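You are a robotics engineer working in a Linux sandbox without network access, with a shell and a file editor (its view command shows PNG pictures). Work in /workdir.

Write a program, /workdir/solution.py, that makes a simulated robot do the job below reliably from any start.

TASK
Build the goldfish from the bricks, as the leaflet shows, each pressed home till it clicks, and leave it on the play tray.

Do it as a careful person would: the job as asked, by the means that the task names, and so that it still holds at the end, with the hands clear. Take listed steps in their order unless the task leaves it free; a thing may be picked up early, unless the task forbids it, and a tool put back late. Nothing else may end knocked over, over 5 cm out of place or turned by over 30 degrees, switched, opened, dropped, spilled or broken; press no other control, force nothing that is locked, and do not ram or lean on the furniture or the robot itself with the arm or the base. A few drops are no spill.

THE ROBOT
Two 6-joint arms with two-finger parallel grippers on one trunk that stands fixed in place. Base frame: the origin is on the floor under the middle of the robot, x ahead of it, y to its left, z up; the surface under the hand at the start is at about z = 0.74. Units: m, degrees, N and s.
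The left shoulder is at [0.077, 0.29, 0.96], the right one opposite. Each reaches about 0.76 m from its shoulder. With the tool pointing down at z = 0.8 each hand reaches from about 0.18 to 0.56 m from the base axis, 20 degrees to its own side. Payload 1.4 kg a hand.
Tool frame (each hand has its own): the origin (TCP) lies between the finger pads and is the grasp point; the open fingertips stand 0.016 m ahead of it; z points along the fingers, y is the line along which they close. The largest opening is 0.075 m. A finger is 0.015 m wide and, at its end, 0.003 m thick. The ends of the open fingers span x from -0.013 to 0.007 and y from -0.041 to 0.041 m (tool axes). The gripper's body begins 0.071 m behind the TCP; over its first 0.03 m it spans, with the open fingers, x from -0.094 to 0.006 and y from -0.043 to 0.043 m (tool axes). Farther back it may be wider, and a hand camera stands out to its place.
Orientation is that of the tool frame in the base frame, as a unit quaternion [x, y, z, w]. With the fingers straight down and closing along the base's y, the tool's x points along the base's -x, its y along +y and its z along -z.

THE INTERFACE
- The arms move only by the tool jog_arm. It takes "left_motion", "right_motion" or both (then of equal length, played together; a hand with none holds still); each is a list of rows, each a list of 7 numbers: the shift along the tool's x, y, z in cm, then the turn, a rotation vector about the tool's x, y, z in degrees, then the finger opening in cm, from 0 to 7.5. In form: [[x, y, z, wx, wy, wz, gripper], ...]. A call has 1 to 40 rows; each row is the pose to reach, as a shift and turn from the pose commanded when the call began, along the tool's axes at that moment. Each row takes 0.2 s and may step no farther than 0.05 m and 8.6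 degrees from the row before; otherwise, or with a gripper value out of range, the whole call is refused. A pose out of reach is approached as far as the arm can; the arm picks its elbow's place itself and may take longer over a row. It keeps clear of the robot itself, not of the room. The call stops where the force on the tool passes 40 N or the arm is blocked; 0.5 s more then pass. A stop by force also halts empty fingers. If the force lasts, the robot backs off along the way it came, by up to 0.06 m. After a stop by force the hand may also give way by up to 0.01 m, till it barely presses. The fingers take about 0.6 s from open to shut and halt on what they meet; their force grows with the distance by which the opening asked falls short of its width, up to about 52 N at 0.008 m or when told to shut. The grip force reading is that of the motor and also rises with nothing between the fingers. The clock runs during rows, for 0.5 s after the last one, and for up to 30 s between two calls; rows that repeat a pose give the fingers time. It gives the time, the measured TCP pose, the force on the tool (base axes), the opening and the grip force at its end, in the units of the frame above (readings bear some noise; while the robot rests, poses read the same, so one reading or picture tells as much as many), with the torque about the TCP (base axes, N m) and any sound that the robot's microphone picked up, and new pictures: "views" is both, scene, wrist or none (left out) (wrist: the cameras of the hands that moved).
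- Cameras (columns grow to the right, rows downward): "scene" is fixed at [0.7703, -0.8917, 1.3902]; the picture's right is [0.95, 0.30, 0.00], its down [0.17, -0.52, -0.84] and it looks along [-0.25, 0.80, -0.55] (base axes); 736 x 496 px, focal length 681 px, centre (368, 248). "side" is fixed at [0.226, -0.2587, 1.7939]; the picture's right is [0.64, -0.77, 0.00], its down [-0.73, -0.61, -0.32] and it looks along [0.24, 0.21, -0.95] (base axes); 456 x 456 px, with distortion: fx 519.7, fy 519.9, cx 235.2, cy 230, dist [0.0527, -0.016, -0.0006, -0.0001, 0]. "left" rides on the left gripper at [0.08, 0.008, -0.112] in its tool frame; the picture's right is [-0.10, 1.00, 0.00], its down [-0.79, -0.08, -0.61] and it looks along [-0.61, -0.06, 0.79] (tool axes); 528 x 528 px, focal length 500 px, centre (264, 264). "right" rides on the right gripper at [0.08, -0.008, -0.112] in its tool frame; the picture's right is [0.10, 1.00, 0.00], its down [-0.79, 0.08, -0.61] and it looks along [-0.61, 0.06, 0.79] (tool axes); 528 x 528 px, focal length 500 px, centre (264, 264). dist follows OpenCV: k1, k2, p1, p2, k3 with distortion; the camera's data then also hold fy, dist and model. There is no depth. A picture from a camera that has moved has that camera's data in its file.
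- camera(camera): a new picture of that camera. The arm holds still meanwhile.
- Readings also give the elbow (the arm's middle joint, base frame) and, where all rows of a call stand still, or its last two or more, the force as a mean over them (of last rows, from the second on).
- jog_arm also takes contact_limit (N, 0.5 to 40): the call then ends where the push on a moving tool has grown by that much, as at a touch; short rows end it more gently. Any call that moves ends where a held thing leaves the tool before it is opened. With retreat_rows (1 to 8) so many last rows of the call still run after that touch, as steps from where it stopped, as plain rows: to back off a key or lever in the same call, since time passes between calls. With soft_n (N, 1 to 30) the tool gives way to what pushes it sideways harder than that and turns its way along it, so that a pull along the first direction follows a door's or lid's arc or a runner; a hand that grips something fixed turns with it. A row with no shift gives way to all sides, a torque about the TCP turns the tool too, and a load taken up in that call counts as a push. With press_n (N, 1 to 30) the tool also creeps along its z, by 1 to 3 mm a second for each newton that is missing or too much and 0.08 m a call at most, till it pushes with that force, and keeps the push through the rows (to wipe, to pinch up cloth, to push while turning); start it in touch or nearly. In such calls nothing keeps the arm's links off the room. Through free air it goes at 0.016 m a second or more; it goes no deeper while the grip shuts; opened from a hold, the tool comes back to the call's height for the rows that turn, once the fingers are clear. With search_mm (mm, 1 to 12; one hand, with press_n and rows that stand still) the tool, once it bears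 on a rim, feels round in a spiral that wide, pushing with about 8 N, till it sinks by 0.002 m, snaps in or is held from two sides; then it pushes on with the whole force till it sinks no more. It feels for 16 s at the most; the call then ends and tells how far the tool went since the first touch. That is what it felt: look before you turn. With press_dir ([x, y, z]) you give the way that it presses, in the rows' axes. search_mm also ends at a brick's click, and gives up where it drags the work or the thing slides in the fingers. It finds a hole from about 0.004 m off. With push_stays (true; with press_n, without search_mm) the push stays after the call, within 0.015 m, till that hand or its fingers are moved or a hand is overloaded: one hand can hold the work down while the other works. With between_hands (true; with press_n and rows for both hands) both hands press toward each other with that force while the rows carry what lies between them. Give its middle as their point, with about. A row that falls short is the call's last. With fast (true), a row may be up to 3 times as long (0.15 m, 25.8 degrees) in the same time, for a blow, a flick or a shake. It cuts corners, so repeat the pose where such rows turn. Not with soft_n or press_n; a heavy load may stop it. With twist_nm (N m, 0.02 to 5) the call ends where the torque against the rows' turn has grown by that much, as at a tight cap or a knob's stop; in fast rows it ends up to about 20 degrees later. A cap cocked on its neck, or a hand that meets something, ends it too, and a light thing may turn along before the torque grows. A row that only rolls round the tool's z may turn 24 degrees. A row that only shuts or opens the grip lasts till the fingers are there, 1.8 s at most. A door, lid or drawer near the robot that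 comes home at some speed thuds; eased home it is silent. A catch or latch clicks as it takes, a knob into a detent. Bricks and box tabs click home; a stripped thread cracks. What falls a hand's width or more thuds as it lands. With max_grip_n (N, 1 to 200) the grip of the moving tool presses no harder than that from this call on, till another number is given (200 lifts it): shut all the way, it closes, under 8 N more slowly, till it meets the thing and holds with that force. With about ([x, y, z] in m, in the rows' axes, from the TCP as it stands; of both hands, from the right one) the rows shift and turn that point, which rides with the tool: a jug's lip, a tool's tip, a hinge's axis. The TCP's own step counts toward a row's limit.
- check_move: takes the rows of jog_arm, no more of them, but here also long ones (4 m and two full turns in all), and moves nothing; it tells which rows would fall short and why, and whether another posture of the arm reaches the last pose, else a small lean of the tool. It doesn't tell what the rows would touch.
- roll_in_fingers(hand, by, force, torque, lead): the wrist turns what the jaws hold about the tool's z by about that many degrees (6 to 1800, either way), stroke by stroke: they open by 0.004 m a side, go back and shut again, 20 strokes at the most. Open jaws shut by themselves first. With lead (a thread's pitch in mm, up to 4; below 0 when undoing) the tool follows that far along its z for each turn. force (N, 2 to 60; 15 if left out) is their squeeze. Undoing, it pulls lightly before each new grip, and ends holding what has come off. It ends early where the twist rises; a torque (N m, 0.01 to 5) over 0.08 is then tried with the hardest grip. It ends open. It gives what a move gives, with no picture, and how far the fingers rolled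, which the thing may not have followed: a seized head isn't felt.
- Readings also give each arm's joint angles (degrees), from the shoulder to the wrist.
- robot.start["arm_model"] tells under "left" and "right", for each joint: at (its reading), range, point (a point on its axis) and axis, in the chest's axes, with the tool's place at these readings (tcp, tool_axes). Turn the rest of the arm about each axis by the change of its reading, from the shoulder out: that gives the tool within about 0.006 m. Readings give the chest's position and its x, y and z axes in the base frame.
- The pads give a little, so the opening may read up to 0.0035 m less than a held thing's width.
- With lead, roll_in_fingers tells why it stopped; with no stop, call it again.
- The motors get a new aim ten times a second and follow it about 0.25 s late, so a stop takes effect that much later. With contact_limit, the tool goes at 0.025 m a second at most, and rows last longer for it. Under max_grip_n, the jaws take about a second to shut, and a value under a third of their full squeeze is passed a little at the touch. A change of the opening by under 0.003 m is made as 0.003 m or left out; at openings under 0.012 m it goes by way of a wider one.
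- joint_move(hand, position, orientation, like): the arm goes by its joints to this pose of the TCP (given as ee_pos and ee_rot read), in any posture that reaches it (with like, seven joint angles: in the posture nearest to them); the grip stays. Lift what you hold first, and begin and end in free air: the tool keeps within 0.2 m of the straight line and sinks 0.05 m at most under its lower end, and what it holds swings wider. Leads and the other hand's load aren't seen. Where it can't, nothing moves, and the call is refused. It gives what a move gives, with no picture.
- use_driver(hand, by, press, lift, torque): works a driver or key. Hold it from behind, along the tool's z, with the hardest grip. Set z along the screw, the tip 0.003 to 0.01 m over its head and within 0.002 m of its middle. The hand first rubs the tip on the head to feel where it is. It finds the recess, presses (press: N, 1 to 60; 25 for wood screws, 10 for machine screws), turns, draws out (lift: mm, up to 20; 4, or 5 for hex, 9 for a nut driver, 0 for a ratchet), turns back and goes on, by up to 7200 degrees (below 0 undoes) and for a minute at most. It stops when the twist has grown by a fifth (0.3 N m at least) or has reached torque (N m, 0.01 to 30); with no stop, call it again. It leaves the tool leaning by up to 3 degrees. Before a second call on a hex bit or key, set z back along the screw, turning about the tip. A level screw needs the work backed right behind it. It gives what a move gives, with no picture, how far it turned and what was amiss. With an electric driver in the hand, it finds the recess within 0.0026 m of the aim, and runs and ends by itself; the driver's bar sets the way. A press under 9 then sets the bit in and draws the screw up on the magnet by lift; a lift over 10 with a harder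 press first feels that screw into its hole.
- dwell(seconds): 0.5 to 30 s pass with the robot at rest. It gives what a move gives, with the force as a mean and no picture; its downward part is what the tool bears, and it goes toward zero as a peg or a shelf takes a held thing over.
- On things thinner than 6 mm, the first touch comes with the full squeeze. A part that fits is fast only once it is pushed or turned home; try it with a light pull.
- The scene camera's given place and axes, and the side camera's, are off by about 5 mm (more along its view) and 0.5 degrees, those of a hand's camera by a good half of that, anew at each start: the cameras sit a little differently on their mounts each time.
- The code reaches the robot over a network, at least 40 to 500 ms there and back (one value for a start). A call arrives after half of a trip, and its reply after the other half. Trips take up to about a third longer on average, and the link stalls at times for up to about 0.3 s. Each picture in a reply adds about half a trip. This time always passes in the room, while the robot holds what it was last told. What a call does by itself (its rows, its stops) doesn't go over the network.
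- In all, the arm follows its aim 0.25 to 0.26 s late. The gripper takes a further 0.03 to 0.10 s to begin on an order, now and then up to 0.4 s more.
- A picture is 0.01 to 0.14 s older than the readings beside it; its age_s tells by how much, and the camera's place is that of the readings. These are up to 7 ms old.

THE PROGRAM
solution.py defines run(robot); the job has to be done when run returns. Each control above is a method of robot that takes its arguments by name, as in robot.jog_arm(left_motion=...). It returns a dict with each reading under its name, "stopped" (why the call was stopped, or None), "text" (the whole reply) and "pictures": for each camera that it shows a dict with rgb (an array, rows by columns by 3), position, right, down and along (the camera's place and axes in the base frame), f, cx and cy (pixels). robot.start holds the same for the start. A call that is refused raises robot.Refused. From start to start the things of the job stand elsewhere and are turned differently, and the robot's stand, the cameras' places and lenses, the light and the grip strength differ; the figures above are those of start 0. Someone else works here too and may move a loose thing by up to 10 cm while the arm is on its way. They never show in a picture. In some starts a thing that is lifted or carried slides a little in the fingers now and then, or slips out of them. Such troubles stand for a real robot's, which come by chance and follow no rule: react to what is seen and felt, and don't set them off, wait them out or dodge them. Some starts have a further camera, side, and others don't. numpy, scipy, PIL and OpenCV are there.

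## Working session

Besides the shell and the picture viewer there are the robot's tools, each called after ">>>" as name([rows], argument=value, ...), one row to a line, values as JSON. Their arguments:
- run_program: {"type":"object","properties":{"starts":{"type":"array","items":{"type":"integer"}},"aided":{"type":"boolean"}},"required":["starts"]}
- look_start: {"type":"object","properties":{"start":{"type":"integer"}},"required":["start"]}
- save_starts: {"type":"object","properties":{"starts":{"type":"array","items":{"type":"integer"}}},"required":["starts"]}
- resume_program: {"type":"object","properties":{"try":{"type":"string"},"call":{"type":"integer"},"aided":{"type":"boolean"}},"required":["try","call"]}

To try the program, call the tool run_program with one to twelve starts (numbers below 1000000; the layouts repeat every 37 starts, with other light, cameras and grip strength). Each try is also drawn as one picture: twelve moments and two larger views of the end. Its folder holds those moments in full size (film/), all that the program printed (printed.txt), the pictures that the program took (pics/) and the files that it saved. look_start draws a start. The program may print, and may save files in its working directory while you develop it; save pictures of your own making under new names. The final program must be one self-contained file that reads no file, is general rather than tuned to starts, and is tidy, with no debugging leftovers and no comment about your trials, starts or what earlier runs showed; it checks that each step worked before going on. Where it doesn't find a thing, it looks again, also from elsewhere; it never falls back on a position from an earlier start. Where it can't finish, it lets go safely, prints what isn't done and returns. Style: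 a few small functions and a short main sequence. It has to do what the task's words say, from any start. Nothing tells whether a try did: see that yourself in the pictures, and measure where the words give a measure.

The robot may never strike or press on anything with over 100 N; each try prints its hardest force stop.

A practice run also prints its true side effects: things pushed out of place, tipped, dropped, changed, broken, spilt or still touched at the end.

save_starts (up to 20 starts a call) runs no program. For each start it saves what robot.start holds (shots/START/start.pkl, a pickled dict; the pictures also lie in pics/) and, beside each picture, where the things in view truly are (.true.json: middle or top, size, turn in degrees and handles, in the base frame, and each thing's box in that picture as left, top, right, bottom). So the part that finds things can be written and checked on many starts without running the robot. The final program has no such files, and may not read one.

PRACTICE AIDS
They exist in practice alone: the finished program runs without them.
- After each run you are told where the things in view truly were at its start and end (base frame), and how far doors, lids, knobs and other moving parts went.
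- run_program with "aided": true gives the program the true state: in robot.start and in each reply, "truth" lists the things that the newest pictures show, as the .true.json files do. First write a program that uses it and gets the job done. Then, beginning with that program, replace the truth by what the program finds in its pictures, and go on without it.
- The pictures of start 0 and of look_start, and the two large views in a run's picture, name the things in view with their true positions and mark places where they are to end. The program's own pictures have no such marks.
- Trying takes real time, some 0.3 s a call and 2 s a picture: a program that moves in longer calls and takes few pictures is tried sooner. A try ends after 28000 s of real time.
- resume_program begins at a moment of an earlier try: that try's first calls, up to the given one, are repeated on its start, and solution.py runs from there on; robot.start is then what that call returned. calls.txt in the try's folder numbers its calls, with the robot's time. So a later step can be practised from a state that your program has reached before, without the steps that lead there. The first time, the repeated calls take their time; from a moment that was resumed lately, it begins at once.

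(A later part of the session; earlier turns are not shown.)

```bash
cd /workdir && cat src/c_arm.py
```

```text
# ---------------------------------------------------------------- the arms

HANDS = ('left', 'right')
ROOT = {'left': np.array([0.06, 0.3, 0.96]), 'right': np.array([0.06, -0.3, 0.96])}
UPPER_ARM, FOREARM, WRIST, HAND = 0.264, 0.2522, 0.0741, 0.1662
FINGER_SET, SHOULDER_SET, ELBOW_SET, FINGERTIP = 0.044, 0.02, np.radians(13.76), 0.016
# Joints, in degrees: bearing, shoulder, elbow, wrist pitch, wrist side, roll.
LOWEST, HIGHEST = np.array([-140, -60, 20, -87, -87, -117]), np.array([140, 117, 170, 87, 87, 117])
RESERVE = np.array([10, 10, 17, 6, 15, 12])
STIFFNESS = np.array([80, 75, 75, 10, 10, 10])
LAG = np.array([0.28, 0.65, 0.5, 0.45, 0.6, 0.35])
RUN_UP = np.array([0, 2.2, 0, 2.0, 2.4, 2.0])
TRIMMING = [1, 3, 4, 5]
WIDEST = 0.075


class Trouble(Exception):
    """A step didn't work out."""


def forward(hand, joints):
    bearing, shoulder, elbow, pitch, side, roll = np.radians(joints)
    out = np.array([np.cos(bearing), np.sin(bearing), 0])

    def link(angle):
        return np.sin(angle) * out + np.cos(angle) * UP

    total = shoulder + elbow + pitch
    z = np.cos(side) * link(total) + np.sin(side) * np.array([-out[1], out[0], 0])
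    x = np.cos(roll) * link(total + np.pi / 2) + np.sin(roll) * np.cross(z, link(total + np.pi / 2))
    wrist = ROOT[hand] + SHOULDER_SET * out + UPPER_ARM * link(shoulder) \
        + FOREARM * link(shoulder + elbow - ELBOW_SET) + WRIST * link(total)
    return frame(np.stack([x, np.cross(z, x), z], 1), wrist + HAND * z + FINGER_SET * x)


def inverse(hand, poses):
    """Joints for one or many tool poses; beyond reach, those of the stretched arm."""
    x, z = poses[..., :3, 0], poses[..., :3, 2]
    wrist = poses[..., :3, 3] - FINGER_SET * x - HAND * z - ROOT[hand]
    bearing = np.arctan2(wrist[..., 1], wrist[..., 0])
    c, s = np.cos(bearing), np.sin(bearing)
    (x_out, x_side, x_up), (z_out, z_side, z_up), (out, _, up) = (
        (v[..., 0] * c + v[..., 1] * s, v[..., 1] * c - v[..., 0] * s, v[..., 2]) for v in (x, z, wrist))
    total, side = np.arctan2(z_out, z_up) % (2 * np.pi), np.arcsin(np.clip(z_side, -1, 1))
    out, up = out - SHOULDER_SET - WRIST * np.sin(total), up - WRIST * np.cos(total)
    length = np.clip(np.hypot(out, up), 0.05, UPPER_ARM + FOREARM - 1e-6)
    elbow = np.arccos((length ** 2 - UPPER_ARM ** 2 - FOREARM ** 2) / (2 * UPPER_ARM * FOREARM)) + ELBOW_SET
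    shoulder = np.arctan2(out, up) - np.arccos((UPPER_ARM ** 2 + length ** 2 - FOREARM ** 2) / (2 * UPPER_ARM * length))
    roll = np.arctan2(x_side / np.cos(side), x_out * np.cos(total) - x_up * np.sin(total))
    return np.degrees(np.stack([bearing, shoulder, elbow, total - shoulder - elbow, side, roll], -1))


def leeway(hand, poses):
    """How far the joints keep from their limits, as a share of what they should keep in reserve."""
    joints = inverse(hand, poses)
    return (np.minimum(joints - LOWEST, HIGHEST - joints) / RESERVE).min(-1)


def jacobian(hand, joints, point):
    """How a point that rides with the tool shifts, and how the tool turns, for each radian of each joint."""
    here, columns = inv(forward(hand, joints)), []
    for step in np.eye(6) * 0.01:
        change = forward(hand, joints + step) @ here
        columns.append(np.r_[apply(change, point) - point, untwist(change)[3:]] / np.radians(0.01))
    return np.array(columns).T


def pointing(yaw, tilt):
    """Fingers down, the camera looking toward `yaw`, then tilted so that they point that way too."""
    return turn('ZY', [yaw, -tilt]) @ np.diag([-1.0, 1.0, -1.0])


def between(hand, start, end, stride):
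    """Even steps in the joints, none of which shifts the tool by much more than `stride`."""
    step = untwist(inv(forward(hand, start)) @ forward(hand, end))
    count = int(max(norm(step[:3]), norm(step[3:]) / 3, np.abs(end - start).max() / 200) / stride) + 1
    return [start + (end - start) * k / count for k in range(1, count + 1)]


class Arm:
    """One arm. Its poses are the readings, turned by the error that its camera has shown against the base plate."""

    def __init__(self, robot, hand):
        self.robot, self.hand, self.reply = robot, hand, robot.start
        self.error, self.mount, self.opening, self.run_up = np.eye(3), np.eye(4), WIDEST, np.zeros(6)
        self.command = self.joints()

    def value(self, name):
        return self.reply[f'{self.hand}_{name}']

    def width(self):
        return self.value('grip_width')

    def heard(self, sound):
        return any(line.startswith('heard') and sound in line for line in self.reply['text'].splitlines())

    def reading(self):
        return frame(Rotation.from_quat(self.value('ee_rot')).as_matrix(), self.value('ee_pos'))

    def joints(self):
        return inverse(self.hand, self.reading())

    def correction(self, pose):
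        swing = turn('z', inverse(self.hand, pose)[0])
        return swing @ self.error @ swing.T

    def tool(self, joints=None):
        pose = self.reading() if joints is None else forward(self.hand, joints)
        return frame(self.correction(pose) @ pose[:3, :3], pose[:3, 3])

    def joints_for(self, pose):
        return inverse(self.hand, frame(self.correction(pose).T @ pose[:3, :3], pose[:3, 3])).clip(LOWEST, HIGHEST)

    def level(self, pose, yaw=None):
        """Learns from something that lies level but was seen at `pose`; returns where it is then."""
        before, swing = self.tool(), turn('z', self.joints()[0])
        fix = turn('z', yaw_of(pose) if yaw is None else yaw) @ pose[:3, :3].T
        self.error = swing.T @ fix @ swing @ self.error
        return self.tool() @ inv(before) @ pose

    def view(self):
        picture = (self.reply.get('pictures') or {}).get(self.hand) \
            or self.robot.camera(camera=self.hand)['pictures'][self.hand]
        view = View(picture, self.tool() @ self.mount)
        view.cover_hand(self.mount, self.width())
        return view

    def reset(self):
        """In free air: makes the commanded pose, from which all rows count, a known one."""
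        self.command = self.joints().clip(LOWEST + 1, HIGHEST - 1)
        pose = forward(self.hand, self.command)
        self.reply = self.robot.joint_move(hand=self.hand, position=pose[:3, 3].tolist(),
                                           orientation=Rotation.from_matrix(pose[:3, :3]).as_quat().tolist())

    def play(self, path, opening=None, look=False):
        """Commands the joint positions one after another, in as many rows and calls as they need."""
        self.opening = self.opening if opening is None else float(np.clip(opening, 0, WIDEST))
        path = np.clip([self.command, *path], LOWEST, HIGHEST)
        path = [joints for start, end in zip(path, path[1:]) for joints in between(self.hand, start, end, 0.04)]
        while path:
            batch, path, back = path[:40], path[40:], inv(forward(self.hand, self.command))
            steps = [untwist(back @ forward(self.hand, joints)) for joints in batch]
            rows = [np.r_[step[:3] * 100, np.degrees(step[3:]), self.opening * 100].tolist() for step in steps]
            options = {'views': 'wrist'} if look and not path else {}
            self.reply = self.robot.jog_arm(**{f'{self.hand}_motion': rows}, **options)
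            self.command, self.run_up = self.joints() if self.reply['stopped'] else batch[-1], np.zeros(6)
            if self.reply['stopped']:
                raise Trouble(f"the {self.hand} arm was stopped: {self.reply['stopped']}")

    def glide(self, path, opening=None, look=False, stride=0.032):
        """Moves through the joint positions, leading each joint by as much as its friction holds it back."""
        at, lead, rows, commands = self.joints(), np.zeros(6), [], []
        for start, end in zip([at, *path], path):
            steps = [start, *between(self.hand, start, end, stride)]
            rows += [*steps[1:-1], 0.35 * steps[-2] + 0.65 * end, end]
        for joints in rows + rows[-1:]:
            moving = np.abs(joints - at) > 0.15
            lead, at = np.where(moving, LAG * np.sign(joints - at), lead), np.where(moving, joints, at)
            commands.append(joints + lead)
        self.play(commands, opening, look)

    def move(self, *poses, opening=None, look=False):
        self.glide([self.joints_for(pose) for pose in poses], opening, look, stride=0.014)

    def trim(self, goal, point):
        """The turns of shoulder and wrist alone that take a point (tool axes) to its place at the goal.

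        Returned with them: how far the shoulder's turn lowers the point, and how far the wrist's shift it.
        """
        here, turns = apply(self.tool(), point), np.zeros(6)
        rates = jacobian(self.hand, self.joints(), here)
        wanted = np.r_[apply(goal, point) - here, untwist(goal @ inv(self.tool()))[5]]
        turns[TRIMMING] = np.linalg.solve(rates[np.ix_([0, 1, 2, 5], TRIMMING)], wanted)
        aside = np.hypot(norm(rates[:2, 3:] @ turns[3:]), 0.02 * wanted[3])
        return np.degrees(turns), -rates[2, 1] * turns[1], aside

    def nudge(self, turns, away=(0, 0, 0)):
        """Turns joints by less than they stick: each backs off toward `away` and comes in with the same run-up."""
        joints = self.joints()
        swing = (np.array(away) + 0.01 * UP) @ jacobian(self.hand, joints, self.reading()[:3, 3])[:3]
        run_up = np.where(self.run_up != 0, self.run_up, RUN_UP * np.where(swing > 0, 1, -1))
        run_up[1] = -RUN_UP[1]
        moving, poised = turns != 0, self.run_up != 0
        goal = np.where(poised, self.command, joints - moving * np.sign(run_up) * LAG) + turns
        self.play([goal + share * moving * run_up for share in (1, 1, 0.5, 0.1, 0, 0)], look=True)
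        self.run_up = run_up * (moving | poised)

    def pushing(self, joints, force, point):
        """What to add to the command so that the arm, held at these joints, presses down at `point`."""
        return np.degrees(-force * jacobian(self.hand, joints, point)[2] / STIFFNESS)
```

```bash
cd /workdir && cat src/d_plan.py src/e_scene.py; cat dev/tap.py dev/common.py
```

```text
# ---------------------------------------------------------------- planning grips

TILTS = (-12, -5, 2, 9, 16, 23, 30, 36, 42)
STEEPEST_FIT = 25


@cache
def hand_points(shut, wide, grow):
    """Points on the gripper's body, its camera and its fingers as they open from `shut` to `wide`."""
    points = []
    for z in np.r_[16:-14:-3, -14:-60:-7] / 1000:
        flare = np.interp(-z, [-0.016, 0.056], [-0.0066, -0.067])
        thick = np.interp(-z, [-0.016, 0.0114, 0.03, 0.056], [0.0026, 0.0075, 0.0147, 0.03])
        points += [(x, side * y, z) for x in np.linspace(flare - grow, 0.006 + grow, 5)
                   for y in np.linspace(shut / 2 - 0.001, wide / 2 + thick + grow, 3) for side in (1, -1)]
    body = np.mgrid[-0.1:0.014:7j, -0.06:0.06:7j, -0.1:-0.058:2j]
    camera = np.mgrid[0.066:0.112:4j, -0.028:0.028:4j, -0.144:-0.1:4j]
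    wrist = np.mgrid[-0.12:0.03:2j, -0.075:0.075:2j, -0.18:0:1j]
    return np.vstack([points, *(grid.reshape(3, -1).T for grid in (body, camera, wrist))])


def clear_of(parts, points, grow=0.0):
    return not any(shape.touches(apply(inv(pose), points), grow) for shape, pose in parts)


class Grip:
    """A way to hold something: the tool's pose in the thing's axes, and how awkward that is."""

    def __init__(self, yaw, tilt, tip, width, cost, play=0.007):
        self.tilt, self.width, self.wide = tilt, width, min(width + 2 * play, WIDEST)
        self.tip = np.array(tip) + 0.006 * abs(np.sin(np.radians(tilt))) * UP
        self.pose = frame(pointing(yaw, tilt), self.tip) @ flat(0, 0, -FINGERTIP)
        self.cost = cost + ((tilt - 6) / 20) ** 2


@cache
def grips(shape):
    """The ways to take an upright brick by its sides; an eye may be taken by its stud, too."""
    found = []
    for yaw in range(0, 360, 30 if shape.form == 'round' else 90):
        length, width = 2 * shape.extent[:2][::-1 if yaw % 180 else 1]
        by_lip = shape.form == 'slope' and yaw % 180
        heights = {0.0012: 0} if shape.height == PLATE or by_lip else {0.007: 0, 0.011: 0.3}
        for tilt, height, shift in product(TILTS, heights, (0, -0.008, 0.008) if length > 0.04 else (0,)):
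            tip = turn('z', yaw) @ (shift, 0, height)
            found.append(Grip(yaw, tilt, tip, width, heights[height] + 0.4 * (width > 0.04) + 2 * bool(by_lip)))
        if shape is EYE:
            found += [Grip(yaw, tilt, (0, 0, shape.height + 0.0002), 2 * STUD_RADIUS, 1 + abs(tilt) / 10, 0.005)
                      for tilt in TILTS if abs(tilt) < 20]
    return found


class Step:
    """One brick of the leaflet: the studs that take it, the way off its neighbours and the grips that fit there."""

    def __init__(self, number):
        self.shape, self.place = LEAFLET[number]
        self.built = alone(BASE) + LEAFLET[:number]
        near = [(shape, inv(self.place) @ place) for shape, place in self.built]
        studs = np.vstack([apply(place, np.insert(shape.studs, 2, shape.height, 1)) for shape, place in near])
        self.studs = studs[(np.abs(studs) < (*self.shape.extent[:2], 0.001)).all(1)]
        flanks = self.shape.edges[:, :3] * (1, 1, 0) + PLATE / 2 * UP
        ways = np.array([(1, 0, 0), (-1, 0, 0), (0, 1, 0), (0, -1, 0)])
        level = [(shape, place) for shape, place in near if abs(place[2, 3]) < 0.001]
        self.away = -sum(way * (not clear_of(level, flanks + 0.002 * way)) for way in ways)
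        self.grips = [grip for grip in grips(self.shape) if grip.tilt < STEEPEST_FIT
                      and clear_of(near, apply(grip.pose, hand_points(grip.width, grip.width + 0.004, 0.001)))]
        self.tools = np.array([grip.pose for grip in self.grips])
        self.costs = np.array([grip.cost + 60 * norm(grip.tip[:2] - self.studs.mean(0)[:2]) for grip in self.grips])


def strain(hand, tools):
    """How awkward it is for an arm to work at each tool pose and a little above it; infinite if it can't."""
    spare = np.minimum(leeway(hand, tools), leeway(hand, raised(tools, 0.025)) + 0.3)
    return np.interp(spare, [0.45, 1, 1.6], [7, 1, 0], left=np.inf)


def spins(shape, pose):
    """All poses in which the brick looks the same."""
    return np.array([pose @ flat(0, 0, 0, yaw) for yaw in range(0, 360, shape.period)])


def cheapest(costs):
    """The indices of the finite costs, the lowest first."""
    order = np.argsort(costs, axis=None)[:np.isfinite(costs).sum()]
    return zip(*np.unravel_index(order, np.shape(costs)))


def direct_costs(step, pose, base):
    """By hand, spin and grip: the cost of taking a brick from `pose` to its seat without changing the grip."""
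    sources = spins(step.shape, pose)[:, None] @ step.tools
    return np.array([strain(hand, sources) + strain(hand, base @ step.place @ step.tools) + step.costs
                     for hand in HANDS])


def direct_route(scene, step, brick, pose):
    """Hand, grip and source pose for fitting the brick in one go if it lay at `pose`, or None."""
    for hand, spin, number in cheapest(direct_costs(step, pose, scene.base)):
        grip, source = step.grips[number], spins(step.shape, pose)[spin]
        if scene.room_for(grip, source, brick) and scene.room_for(grip, scene.base @ step.place, brick, model=False):
            return HANDS[hand], grip, source
    return None


def ferry_route(scene, brick, options, target):
    """Hand, grip and source pose for moving a loose brick to the target, or None."""
    tools, costs = np.array([grip.pose for grip in options]), np.array([grip.cost for grip in options])
    sources = spins(brick.shape, brick.pose)
    costs = [strain(hand, sources[:, None] @ tools) + strain(hand, target @ tools) + costs for hand in HANDS]
    for hand, spin, number in cheapest(np.array(costs)):
        if scene.room_for(options[number], sources[spin], brick) and scene.room_for(options[number], target, brick):
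            return HANDS[hand], options[number], sources[spin]
    return None


def detour(scene, step, brick):
    """A route to a free spot from which the brick can be fitted in one go, and the pose for it there."""
    stops = [flat(*spot, TRAY_TOP, yaw_of(scene.base) + yaw) for spot in scene.free_spots(brick)
             for yaw in range(0, brick.shape.period, 30)]
    options = [grip for grip in grips(brick.shape) if norm(grip.tip[:2]) < 0.001 and grip.tip[2] < 0.016]
    tools, costs = np.array([grip.pose for grip in options]), np.array([grip.cost for grip in options])
    fetch = [strain(hand, spins(brick.shape, brick.pose)[:, None] @ tools).min(0) + costs for hand in HANDS]
    totals = [min((cost + strain(hand, stop @ tools)).min() for hand, cost in zip(HANDS, fetch))
              + direct_costs(step, stop, scene.base).min() + norm(stop[:2, 3] - brick.pose[:2, 3]) for stop in stops]
    for number, in cheapest(np.array(totals)):
        route = ferry_route(scene, brick, options, stops[number])
        if route and direct_route(scene, step, brick, stops[number]):
            return route, stops[number]
    raise Trouble(f"the {brick.shape.name} can't be brought to its seat")


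@cache
def plate_grips():
    """The ways to take the base plate by a short run of its studs."""
    found = []
    for yaw, tilt, (x, y) in product(range(0, 360, 90), TILTS[1:7], BASE.studs):
        if (np.abs((x, y)) + np.abs(turn('z', yaw)[:2, 1]) * PITCH < BASE.extent[:2]).all():
            tip = np.array([x, y, PLATE + 0.0004]) + turn('z', yaw) @ (0.004 * np.clip(tilt / 20, -1, 1), 0, 0)
            found.append(Grip(yaw, tilt, tip, 2 * (PITCH + STUD_RADIUS), 15 * np.hypot(x, y) + abs(tilt) / 15, 0.002))
    return found


def workload(scene, steps):
    """A function that tells how much work the steps would be with the base plate at a given pose."""
    lying = [[brick.pose for brick in scene.loose if brick.shape is step.shape] for step in steps]
    fetch = [[np.min([strain(hand, spins(step.shape, pose)[:, None] @ step.tools).min(0) for pose in poses]
                     + [np.full(len(step.grips), 2.5)], axis=0) + step.costs for step, poses in zip(steps, lying)]
             for hand in HANDS]
    tools = np.vstack([step.place @ step.tools for step in steps])
    firsts = np.cumsum([0] + [len(step.grips) for step in steps[:-1]])

    def work(base):
        costs = np.minimum(*(np.hstack(cost) + strain(hand, base @ tools) for hand, cost in zip(HANDS, fetch)))
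        return np.minimum.reduceat(costs, firsts).clip(None, 40).sum()
    return work


# ---------------------------------------------------------------- what is where

EASEL_LEAN, RIM_HEIGHT = np.tan(np.radians(27)), 0.006


class Scene:
    """The tray, the base plate with what is built on it, and the loose bricks."""

    def __init__(self, tray, base):
        self.tray, self.base, self.built, self.loose = tray, base, alone(BASE), []

    def things(self, without=None, model=True):
        return [(brick.shape, brick.pose) for brick in self.loose if brick is not without] \
            + [(shape, self.base @ place) for shape, place in self.built if model]

    def clear(self, points, without=None, model=True, grow=0.0):
        """Whether the points keep off the table, the bricks and the leaflet that leans behind the tray."""
        _, beyond, height = apply(inv(self.tray), points).T
        return height.min() > -0.006 and (beyond - height * EASEL_LEAN).max() < TRAY_HALF[1] + 0.012 \
            and clear_of(self.things(without, model), points, grow)

    def room_for(self, grip, pose, without=None, model=True):
        return self.clear(apply(pose @ grip.pose, hand_points(grip.width, grip.wide, 0.002)), without, model)

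    def on_tray(self, points, margin):
        return (np.abs(apply(inv(self.tray), points)[:, :2]) < TRAY_HALF - margin).all()

    def free_spots(self, brick):
        """Places on the tray where the brick could lie, turned any way."""
        radius = norm(brick.shape.extent[:2])
        ends = TRAY_HALF - radius - 0.022
        spots = apply(self.tray, np.mgrid[-1:1:25j, -1:1:9j, 0:1].reshape(3, -1).T * (*ends, 0))
        disc = np.vstack([circle(0, 0, 0.003, share * radius + 0.008, 16)[:, :3] for share in (0, 0.5, 1)])
        return [spot[:2] for spot in spots if clear_of(self.things(brick), spot + disc, 0.003)]

    def plate_places(self):
        """Poses to which the base plate can slide straight over the tray."""
        rim = BASE.edges[BASE.edges[:, 2] == 0][::4, :3] + 0.003 * UP
        for along, across, yaw in product(np.arange(-6, 7) * 0.02, np.arange(-12, 13) * 0.012, range(-30, 31, 10)):
            shift = self.tray[:3, :2] @ (along, across)
            way = [flat(*self.base[:3, 3] + share * shift, yaw_of(self.base) + share * yaw) for share in (1, 0.75, 0.5)]
            if self.on_tray(apply(way[0], BASE.corners), 0.018) \
                    and clear_of(self.things(model=False), np.vstack([apply(pose, rim) for pose in way]), 0.016):
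                yield way[0]


import pickle, time, traceback
class Tap:
    """dev only: records every call"""
    def __init__(s, robot):
        s._r, s.start, s.Refused, s.t0 = robot, robot.start, robot.Refused, time.time()
        s.log = [('start', {}, s.slim(robot.start), 0, 0)]; s.notes = []
    def slim(s, r):
        return {**r, 'pictures': {k: {a: b for a, b in p.items() if a != 'rgb'} for k, p in (r.get('pictures') or {}).items()}}
    def __getattr__(s, name):
        def call(**kw):
            t = time.time(); r = getattr(s._r, name)(**kw); s.log.append((name, kw, s.slim(r), t - s.t0, time.time() - t)); return r
        return call
    def note(s, *a): s.notes.append((len(s.log) - 1,) + a)
    def save(s):
        pickle.dump((s.log, s.notes), open('log.pkl', 'wb'))
        print('real time', round(time.time() - s.t0), 'in calls', round(sum(l[4] for l in s.log)), 'calls', len(s.log), 'pictures', sum(len(l[2]['pictures']) for l in s.log), 'clock', s.log[-1][2].get('clock'))
np.set_printoptions(precision=2, suppress=True, linewidth=170)
def mm(T): 
    e = untwist(T); return np.r_[e[:3] * 1000, np.degrees(e[3:])]
def extra(r): return [l for l in r['text'].split('\n') if not l.startswith(('left_', 'right_', 'chest', 'clock', 'left joints', 'right joints'))], r['stopped']
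import sys; sys.path.insert(0,'/workdir')
import pickle, json, glob, os, time, cv2, numpy as np
np.set_printoptions(precision=2, suppress=True, linewidth=190)
NAMES={'blue base plate':'blue 6x10 plate','light blue two-by-three brick':'light blue 2x3 brick','green round brick':'green 2x2 round brick','white two-by-four building plate':'white 2x4 plate','green round plate':'green 2x2 round plate','orange two-by-four brick':'orange 2x4 brick','orange two-by-three brick':'orange 2x3 brick','yellow two-by-four building plate':'yellow 2x4 plate','orange two-by-three building plate':'orange 2x3 plate','orange two-by-four building plate':'orange 2x4 plate','orange two-by-two brick':'orange 2x2 brick','orange two-by-two sloped brick':'orange 2x2 sloped brick','red two-by-two sloped brick':'red 2x2 sloped brick','white one-by-two brick':'white 1x2 brick','black round brick':'black 1x1 round brick'}
def start(s): return pickle.load(open(f'/workdir/shots/{s}/start.pkl','rb'))
def truth(s):
    T={}
    for f in glob.glob(f'/workdir/shots/{s}/pics/*.true.json'):
        for t in json.load(open(f))['things']: T[NAMES.get(t['name'],t['name'])]=t
    return T
SHOTS=sorted(int(d) for d in os.listdir('/workdir/shots'))
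def sheet(tiles,n,path='/workdir/dev/v.png'):
    tiles=list(tiles); tiles+=[tiles[0]*0]*(-len(tiles)%n)
    cv2.imwrite(path,np.vstack([np.hstack(tiles[i:i+n]) for i in range(0,len(tiles),n)])[...,::-1])
def load_run(d):
    """log, notes and a function that gives call i's picture of a camera"""
    d=glob.glob(f'/workdir/runs/{d}')[0]
    log,notes=pickle.load(open(d+'/log.pkl','rb')); index={}
    for f in sorted(glob.glob(d+'/pics/*.json')):
        j=json.load(open(f))
        if 'position' in j: index[(f.split('_')[-1][:-5],tuple(j['position']),j.get('age_s'))]=f[:-5]+'.png'
    def pic(i,c):
        p=dict(log[i][2]['pictures'][c]); p['rgb']=cv2.imread(index[(c,tuple(p['position']),p.get('age_s'))])[...,::-1]; return p
    return log,notes,pic
```

```bash
cd /workdir && cat dev/x4.py; cat dev/e12.py dev/e13.py; ls runs; ls runs/010_start29 | head; cat runs/010_start29/printed.txt | head -80
```

```text
def pick(a, shape, guess, yaw, tilt, depth, opening):
    grip = frame(pointing(yaw, tilt))
    grip[:3, 3] = np.array([0, 0, depth + 0.005 * abs(np.sin(np.radians(tilt)))]) - grip[:3, 2] * FINGERTIP
    pose = guess
    a.move(raised(pose @ grip, 0.07), raised(pose @ grip, 0.035), opening=opening, look=True)
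    pose, m = fit(a.view(), alone(shape), pose, [.01, .01, .005, .02, .02, .1], reach=50, yaws=(-4, 0, 4), depths=(.97, 1, 1.03))
    pose = flat(*pose[:3, 3], yaw_of(pose))
    a.move(raised(pose @ grip, 0.012), look=True)
    pose, m = fit(a.view(), alone(shape), pose, [.005, .005, .005, .02, .02, .1], reach=15)
    pose = flat(*pose[:3, 3], yaw_of(pose))
    a.move(pose @ grip)
    q = inverse(a.hand, a.command)
    a.play([q] * 4, opening=0.0)
    held = inv(a.tool()) @ pose
    a.move(raised(a.tool(), 0.06), look=True)
    pose, m = fit(a.view(), alone(shape), a.tool() @ held, [.003] * 3 + [.03] * 3, reach=15)
    held = inv(a.tool()) @ pose
    print('held', mm(grip @ held), m)
    return held
def observe(a, shape, held, parts, base, wide=False):
    v = a.view()
    brick, m1 = fit(v, alone(shape), a.tool() @ held, [.002] * 3 + [.03] * 3, reach=8)
    b, m2 = fit(v, parts, base, [.01] * 3 + [.1] * 3, [(shape, brick)], reach=35 if wide else 20, yaws=(-2, 0, 2) if wide else (0,))
    if m2 < 0.45:
        b, m2 = fit(v, parts, base, [.01] * 3 + [.1] * 3, [(shape, brick)], reach=70, yaws=(-6, -4, -2, 0, 2, 4, 6))
    if min(m1, m2) < 0.4: raise RuntimeError(f'lost {m1} {m2}')
    return inv(a.tool()) @ brick, b, (round(m1, 2), round(m2, 2))
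def run(robot):
    robot = Tap(robot)
    try:
        truth = {t['name']: t for t in (robot.start['truth']['things'] if isinstance(robot.start['truth'], dict) else robot.start['truth'])}
        def at(name): t = truth[name]; return flat(*t['centre'][:2], TRAY_TOP, t['yaw'] % 180)
        a = Arm(robot, 'right'); print(mm(a.mount), a.mount_merit)
        base = at('blue base plate'); parts = alone(BASE)
        a.move(frame(pointing(90, 10), (0.45, 0.0, 0.84)), look=True)
        base, m = fit(a.view(), parts, base, [.01] * 3 + [.1] * 3, reach=50, yaws=(-3, 0, 3), depths=(.97, 1, 1.03))
        base = a.level(base); print('base', mm(base), m)
        shape, place = LEAFLET[5][0], seat(5.5, 0)
        held = pick(a, shape, at('orange two-by-three brick'), 0, 10, 0.009, 0.05)
        a.move(raised(base @ place, 0.05) @ inv(held), raised(base @ place, 0.02) @ inv(held), look=True)
        held, base, m = observe(a, shape, held, parts, base, True); base = a.level(base); print('base', mm(base), m)
        S = dict(held=held, base=base)
        def report(tag):
            old = S['base']
            S['held'], S['base'], m = observe(a, shape, S['held'], parts, S['base'])
            rel = inv(S['base'] @ place) @ a.tool() @ S['held']
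            robot.note(tag, S['held'], S['base'], rel, a.error, a.mount)
            print(len(robot.log) - 1, tag, mm(rel), m, 'base', mm(inv(old) @ S['base'])[[0, 1, 5]], a.reply.get('right_mean force'), extra(a.reply), round(robot.log[-1][4], 1))
            if 'click' in a.reply['text']: raise RuntimeError('clicked')
        def joints(x, y, z, rx=0, ry=0):
            return a.joints_for(S['base'] @ place @ twist(np.r_[np.array([x, y, z]) / 1000, np.radians([rx, ry, 0])]) @ inv(S['held']))
        def force(q, f): return a.pushing(q, S['base'][:3, :3] @ f, (S['base'] @ place)[:3, 3])
        def peck(x, y, rx=0, ry=0, F=2.5, z=4.5):
            q0 = a.joints(); up = a.joints_for(raised(a.tool(), 0.016))
            top, q = joints(x, y, 22, rx, ry), joints(x, y, z, rx, ry)
            lead = LAG * np.clip((q - top) / .3, -1, 1)
            end = force(q, (0, 0, -F)) + lead
            a.play([q0, up, top, top] + [joints(x, y, z + h, rx, ry) + lead for h in (10, 5, 2, 0, -2)] + [end, end], look=True)
            return lead
        rng = np.random.default_rng(int(robot.start['right_ee_pos'][0] * 1e4))
        for k in range(14):
            peck(0, 0); report('flat')
        for k in range(8):
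            sx, sy = rng.choice([-1, 1], 2); T = 4.0 if k % 2 else 6.0; side = 2.0 if k < 4 else 3.5
            rx, ry = -sy * T, sx * T * 0.66
            print('corner', sx, sy, T, side)
            lead = peck(1.7 * sx, 1.7 * sy, rx, ry); report('tilt')
            q = force(joints(0, 0, 4.0, rx, ry), (-side * sx, -side * sy, -2.5)) + lead; last = inverse(a.hand, a.command)
            a.play([last + (q - last) * k / 4 for k in (1, 2, 3, 4, 4)], look=True); report('drag')
            q = force(joints(0, 0, 3.0), (-side * sx, -side * sy, -2.5)) + lead; last = inverse(a.hand, a.command)
            a.play([last + (q - last) * k / 5 for k in (1, 2, 3, 4, 5, 5)], look=True); report('level')
        for k in range(3):
            peck(1.2, 1.2); report('flat')
            a.reply = robot.jog_arm(right_motion=[[0] * 7] * 2, press_n=6, search_mm=3, press_dir=list(a.command[:3, :3].T @ -UP), views='wrist')
            report('search')
            a.reply = robot.jog_arm(right_motion=[[0] * 7] * 2); print(mm(inv(a.reading()) @ a.command), a.reply.get('right_mean force'))
            a.command = a.reading()
    except Exception:
        traceback.print_exc(file=__import__('sys').stdout)
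    finally:
        robot.save()
from common import *
from solution import *
SH={s.name:s for s,_ in LEAFLET}; SH[BASE.name]=BASE
if not os.path.exists('views.pkl'):
  V=[]
  for s in SHOTS:
    st,T=start(s),truth(s)
    for h in ('left','right'):
        tool=frame(Rotation.from_quat(st[h+'_ee_rot']).as_matrix(), st[h+'_ee_pos'])
        v=View(st['pictures'][h]); mount,_=calibrate(v,tool,.075); v=View(st['pictures'][h],tool@mount); v.cover_hand(mount,.075)
        parts=[(SH[n],flat(*t['centre'][:2],TRAY_TOP,t['yaw'])) for n,t in T.items() if n in SH and 'sloped' not in n]
        parts=[(a,inv(tool)@b) for a,b in parts if sample(v.free,v.show(b[:3,3][None])[None])[0,0]>0]
        if len(parts)<3: continue
        pose,m=fit(v,parts,tool,[.01]*3+[.1]*3,reach=70,yaws=(-6,-4,-2,0,2,4,6))
        pose,m=snap(v,lambda p:visible_edges(v,parts,p),pose,[.01]*3+[.1]*3,tool)
        if m>.4: V.append((s,h,tool@inv(pose)@tool,mount))
  pickle.dump(V,open('views.pkl','wb'))
V=pickle.load(open('views.pkl','rb')); rng=np.random.default_rng(0)
tiles=[]; good={}
for s,h,tool,mount in V:
    st,T=start(s),truth(s); t0=time.time()
    exact=View(st['pictures'][h],tool@mount); exact.cover_hand(mount,.075)
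    v=View(st['pictures'][h],tool@twist(np.r_[rng.normal(0,.002,3),rng.normal(0,.008,3)])@mount); v.cover_hand(mount,.075)
    t=T['play tray']; tray=flat(*t['top'],t['yaw']); masks=colour_masks(v,flat(*t['top'],wrap(t['yaw']+90,180)-90))
    true=[(SH[n],flat(*t['centre'][:2],TRAY_TOP,t['yaw'])) for n,t in T.items() if n in SH]+[(SH['red 2x3 sloped brick'],tray@flat(-.177,.086,0)),(EYE,tray@flat(-.18,-.108,0)),(ORANGE_SLOPE,tray@flat(-.185,.023,0))]
    found=[b for c,m in masks.items() for b in detect(v,m,[x for x in SH.values() if x.colour==c])]
    bad=[]; im=v.rgb.copy()
    for b in found:
        P=exact.pose@inv(v.pose)@b.pose
        ok=any(sh is b.shape and norm(P[:2,3]-p[:2,3])<.012 and (sh is EYE or abs(wrap(yaw_of(P)-yaw_of(p),min(180,sh.period)))<7) for sh,p in true)
        if ok: good.setdefault(b.shape.name,[]).append((b.merit,b.share))
        else: bad.append(('false',b.shape.name,round(b.merit,2),round(float(b.share),2)))
        for p in v.show(apply(b.pose,visible_edges(v,alone(b.shape),b.pose)[:,:3])).round().astype(int): im[p[1],p[0]]=(0,255,0) if ok else (255,0,255)
    for sh,p in true:
        M=silhouette(exact,apply(p,sh.corners),7)
        if M.sum() and (M>exact.free).sum()==0 and not any(b.shape is sh and norm((exact.pose@inv(v.pose)@b.pose)[:2,3]-p[:2,3])<.012 for b in found): bad.append(('missed',sh.name))
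    if bad:
        print(s,h,len(found),round(time.time()-t0,1),bad); cv2.putText(im,f'{s}{h[0]}',(5,20),0,.7,(255,0,0),2)
        lab=v.rgb*0
        for c,col in zip(('red','orange','yellow','green','light blue','blue','white','black'),((255,0,0),(255,128,0),(255,255,0),(0,200,0),(100,200,255),(0,0,255),(255,255,255),(120,120,120))): lab[masks[c]>0]=col
        tiles.append(np.hstack([im[:400],cv2.resize(lab[:400],(264,400))]))
for k,a in good.items(): print(k,len(a),np.percentile(a,[0,10,50,100],axis=0).T.round(2).tolist())
if tiles: sheet(tiles[:8],2)
from common import *
from solution import *
SH={s.name:s for s,_ in LEAFLET}
t0=time.time(); steps=[Step(i) for i in range(17)]; print(time.time()-t0)
for st in steps: print(st.shape.name,len(st.studs),st.studs.mean(0)*1000,st.away,len(st.grips),sorted({(round(yaw_of(g.pose@flat(0,0,0,90))-90)%360) for g in st.grips}))
rng=np.random.default_rng(0)
def scene_of(s):
    T=truth(s); t=T['play tray']; tray=flat(*t['top'],t['yaw']); b=T[BASE.name]
    sc=Scene(flat(*t['top'],wrap(t['yaw']+90,180)-90),flat(*b['centre'][:2],TRAY_TOP,b['yaw']))
    true=[(SH[n],flat(*t['centre'][:2],TRAY_TOP,t['yaw'])) for n,t in T.items() if n in SH]+[(SH['red 2x3 sloped brick'],tray@flat(-.177,.086,0)),(EYE,tray@flat(-.18,-.108,0)),(ORANGE_SLOPE,tray@flat(-.185,.023,0))]
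    sc.loose=[Brick(a,p@flat(0,0,0,180*rng.integers(2))) for a,p in true]
    return sc
if __name__=='__main__':
  for s in range(37):
    sc=scene_of(s); t0=time.time(); w=workload(sc,steps); b0=sc.base
    stay=min((b0@flat(0,0,0,y) for y in (0,180)),key=w)
    best=min((p@flat(0,0,0,y) for p in sc.plate_places() for y in (0,180)),key=w); t1=time.time()
    sc.base=stay if w(stay)<w(best)+6 else best
    out=''
    for i,st in enumerate(steps):
        c=[b for b in sc.loose if b.shape is st.shape]; r=[(direct_route(sc,st,b,b.pose),b) for b in c]; r=[x for x in r if x[0]]
        if r: (h,g,_),b=r[0]; out+=f' {h[0]}{g.tilt}'
        else:
            b=c[0]
            try: (h,g,_),stop=detour(sc,st,b); h2,g2,_=direct_route(sc,st,b,stop); out+=f' [{h[0]}{g.tilt}>{h2[0]}{g2.tilt}]'
            except Trouble: out+=' FAIL'
        sc.loose.remove(b); sc.built=sc.built+[LEAFLET[i]]
    print(s,b0[:2,3],round(wrap(yaw_of(b0)-90,180)),'w',round(w(stay)),round(w(best)),best[:2,3],round(wrap(yaw_of(best)-90,180)),out,round(t1-t0),round(time.time()-t1),flush=True)
004_start4
005_start21
006_start29
007_start13
008_start29
009_start29
010_start103
010_start29
010_start66
calls.txt
film
film.png
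log.pkl
pics
printed.txt
solution.py
[  78.46   -5.45 -109.57  -30.73  -27.91   81.09] 0.7783408331784581
base [455.93  17.9  743.25   0.    -0.    87.69] 0.688148895642017
held [-0.33  0.03 -2.52  0.15  0.46  0.12] 0.5993168051173392
base [456.43  17.06 743.66  -0.    -0.    87.43] (0.6, 0.7)
8 flat [-0.36  2.21  4.7   0.1  -0.15  0.09] (0.59, 0.68) base [-0.72 -0.51 -0.06] None ([], None) 6.2
9 flat [ 0.6   0.93  4.71  0.03 -0.07  0.05] (0.6, 0.68) base [0.31 0.52 0.07] None ([], None) 7.9
10 flat [0.5  1.   4.74 0.19 0.04 0.13] (0.6, 0.69) base [ 0.02 -0.18  0.1 ] None ([], None) 8.4
11 flat [-0.73  2.22  4.71  0.44  0.24  0.06] (0.6, 0.68) base [-0.9  -0.21 -0.15] None ([], None) 9.8
12 flat [-1.4   3.01  4.62  0.27  0.3   0.15] (0.6, 0.68) base [ 0.91  0.53 -0.03] None ([], None) 10.6
13 flat [-0.56  2.07  4.58  0.07  0.19  0.08] (0.59, 0.67) base [-0.58 -0.87  0.01] None ([], None) 8.4
14 flat [ 0.82  0.43  4.61 -0.06  0.08  0.19] (0.59, 0.68) base [-0.48 -0.41 -0.02] None ([], None) 8.7
15 flat [-0.34  1.48  4.57  0.18  0.39  0.14] (0.6, 0.69) base [0.53 0.57 0.03] None ([], None) 9.9
16 flat [ 0.79  0.08  4.6  -0.19  0.15  0.03] (0.59, 0.68) base [-0.08 -0.04 -0.  ] None ([], None) 9.0
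17 flat [0.49 0.55 4.59 0.34 0.51 0.18] (0.6, 0.68) base [-0.4   0.05  0.03] None ([], None) 8.0
18 flat [-1.76  3.13  4.64  0.38  0.21  0.12] (0.59, 0.68) base [-0.03 -0.27  0.  ] None ([], None) 11.0
19 flat [-0.64  1.73  4.65  0.32  0.25  0.1 ] (0.6, 0.68) base [0.53 0.48 0.01] None ([], None) 10.0
20 flat [-0.52  1.55  4.61  0.32  0.31  0.06] (0.6, 0.69) base [0.48 0.32 0.1 ] None ([], None) 10.7
21 flat [-0.1   1.09  4.61  0.4   0.32  0.09] (0.58, 0.68) base [-0.17 -0.39 -0.08] None ([], None) 8.2
corner 1 1 6.0 2.0
22 tilt [-2.87  2.96  6.77 -4.99  3.99 -0.08] (0.63, 0.66) base [1.51 0.95 0.14] None ([], None) 10.7
23 drag [-3.2   1.17  7.12 -5.32  4.36 -0.23] (0.64, 0.68) base [-3.44 -2.56 -0.28] None ([], None) 7.3
24 level [-5.72 -4.77  5.39 -1.41  0.98 -0.36] (0.61, 0.68) base [-0.27 -0.01  0.03] None ([], None) 7.7
corner 1 -1 4.0 2.0
25 tilt [-1.9  -1.52  6.03  2.66  2.53 -0.05] (0.61, 0.69) base [ 2.09  0.57 -0.12] None ([], None) 11.9
26 drag [-3.64  0.45  6.41  3.16  2.7  -0.1 ] (0.6, 0.68) base [-1.02  2.06  0.  ] None ([], None) 7.3
27 level [-3.62  0.72  5.19  1.05  0.74 -0.48] (0.6, 0.69) base [0.59 1.66 0.28] None ([], None) 7.9
corner 1 1 6.0 2.0
28 tilt [-4.76  7.51  7.59 -4.22  4.35  0.13] (0.64, 0.68) base [ 1.27 -1.95  0.02] None ([], None) 11.0
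29 drag [-6.82  1.82  7.76 -5.65  5.06 -0.1 ] (0.64, 0.67) base [-2.77 -2.54 -0.19] None ([], None) 7.4
30 level [-8.31 -3.82  5.65 -1.06  1.64 -0.62] (0.62, 0.68) base [ 0.06  0.23 -0.05] None ([], None) 7.9
corner -1 -1 4.0 2.0
31 tilt [-2.46 -2.18  5.06  3.38 -1.51 -0.21] (0.59, 0.68) base [1.14 0.97 0.02] None ([], None) 8.2
32 drag [-2.15 -1.78  5.08  3.39 -1.83 -0.  ] (0.6, 0.68) base [3.24 2.91 0.29] None ([], None) 7.3
33 level [-0.13  0.1   2.7   1.21 -0.99  0.14] (0.6, 0.68) base [2.45 2.33 0.3 ] None ([], None) 9.2
corner 1 1 6.0 3.5
34 tilt [-0.29  0.01  3.42 -5.    3.98  0.03] (0.64, 0.67) base [-1.23  3.54  0.1 ] None ([], None) 12.2
35 drag [-0.35 -0.05  3.92 -6.15  4.28 -0.06] (0.64, 0.67) base [-5.77 -5.18 -0.51] None ([], None) 8.9
36 level [-16.18 -16.03   3.05  -3.81   2.98   0.01] (0.62, 0.46) base [-1.15 -1.16 -1.11] None ([], None) 10.7
corner -1 1 4.0 3.5
Traceback (most recent call last):
  File "solution.py", line 575, in run
    lead = peck(1.7 * sx, 1.7 * sy, rx, ry); report('tilt')
                                             ~~~~~~^^^^^^^^
  File "solution.py", line 553, in report
    S['held'], S['base'], m = observe(a, shape, S['held'], parts, S['base'])
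                              ~~~~~~~^^^^^^^^^^^^^^^^^^^^^^^^^^^^^^^^^^^^^^^
  File "solution.py", line 534, in observe
    if min(m1, m2) < 0.4: raise RuntimeError(f'lost {m1} {m2}')
                          ^^^^^^^^^^^^^^^^^^^^^^^^^^^^^^^^^^^^^
RuntimeError: lost 0.5751485516587201 0.3579838958855744
real time 304 in calls 297 calls 38 pictures 39 clock 96.6
```

View /workdir/start0/pics/000_scene.png

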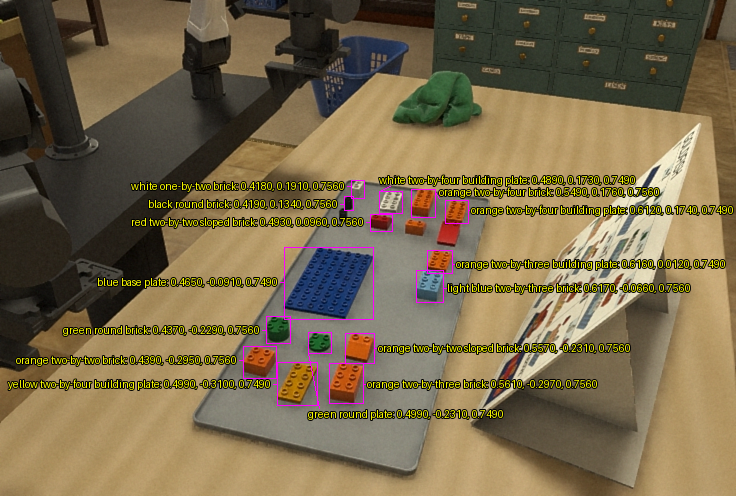

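```bash
cd /workdir && grep -l search_mm runs/*/calls.txt; for d in 008_start29 009_start29; do echo == $d; grep -n -i "search" runs/$d/calls.txt | cut -c1-250 | head; done; cat runs/008_start29/printed.txt | cut -c1-400 | head -70
```

```text
== 008_start29
== 009_start29
```

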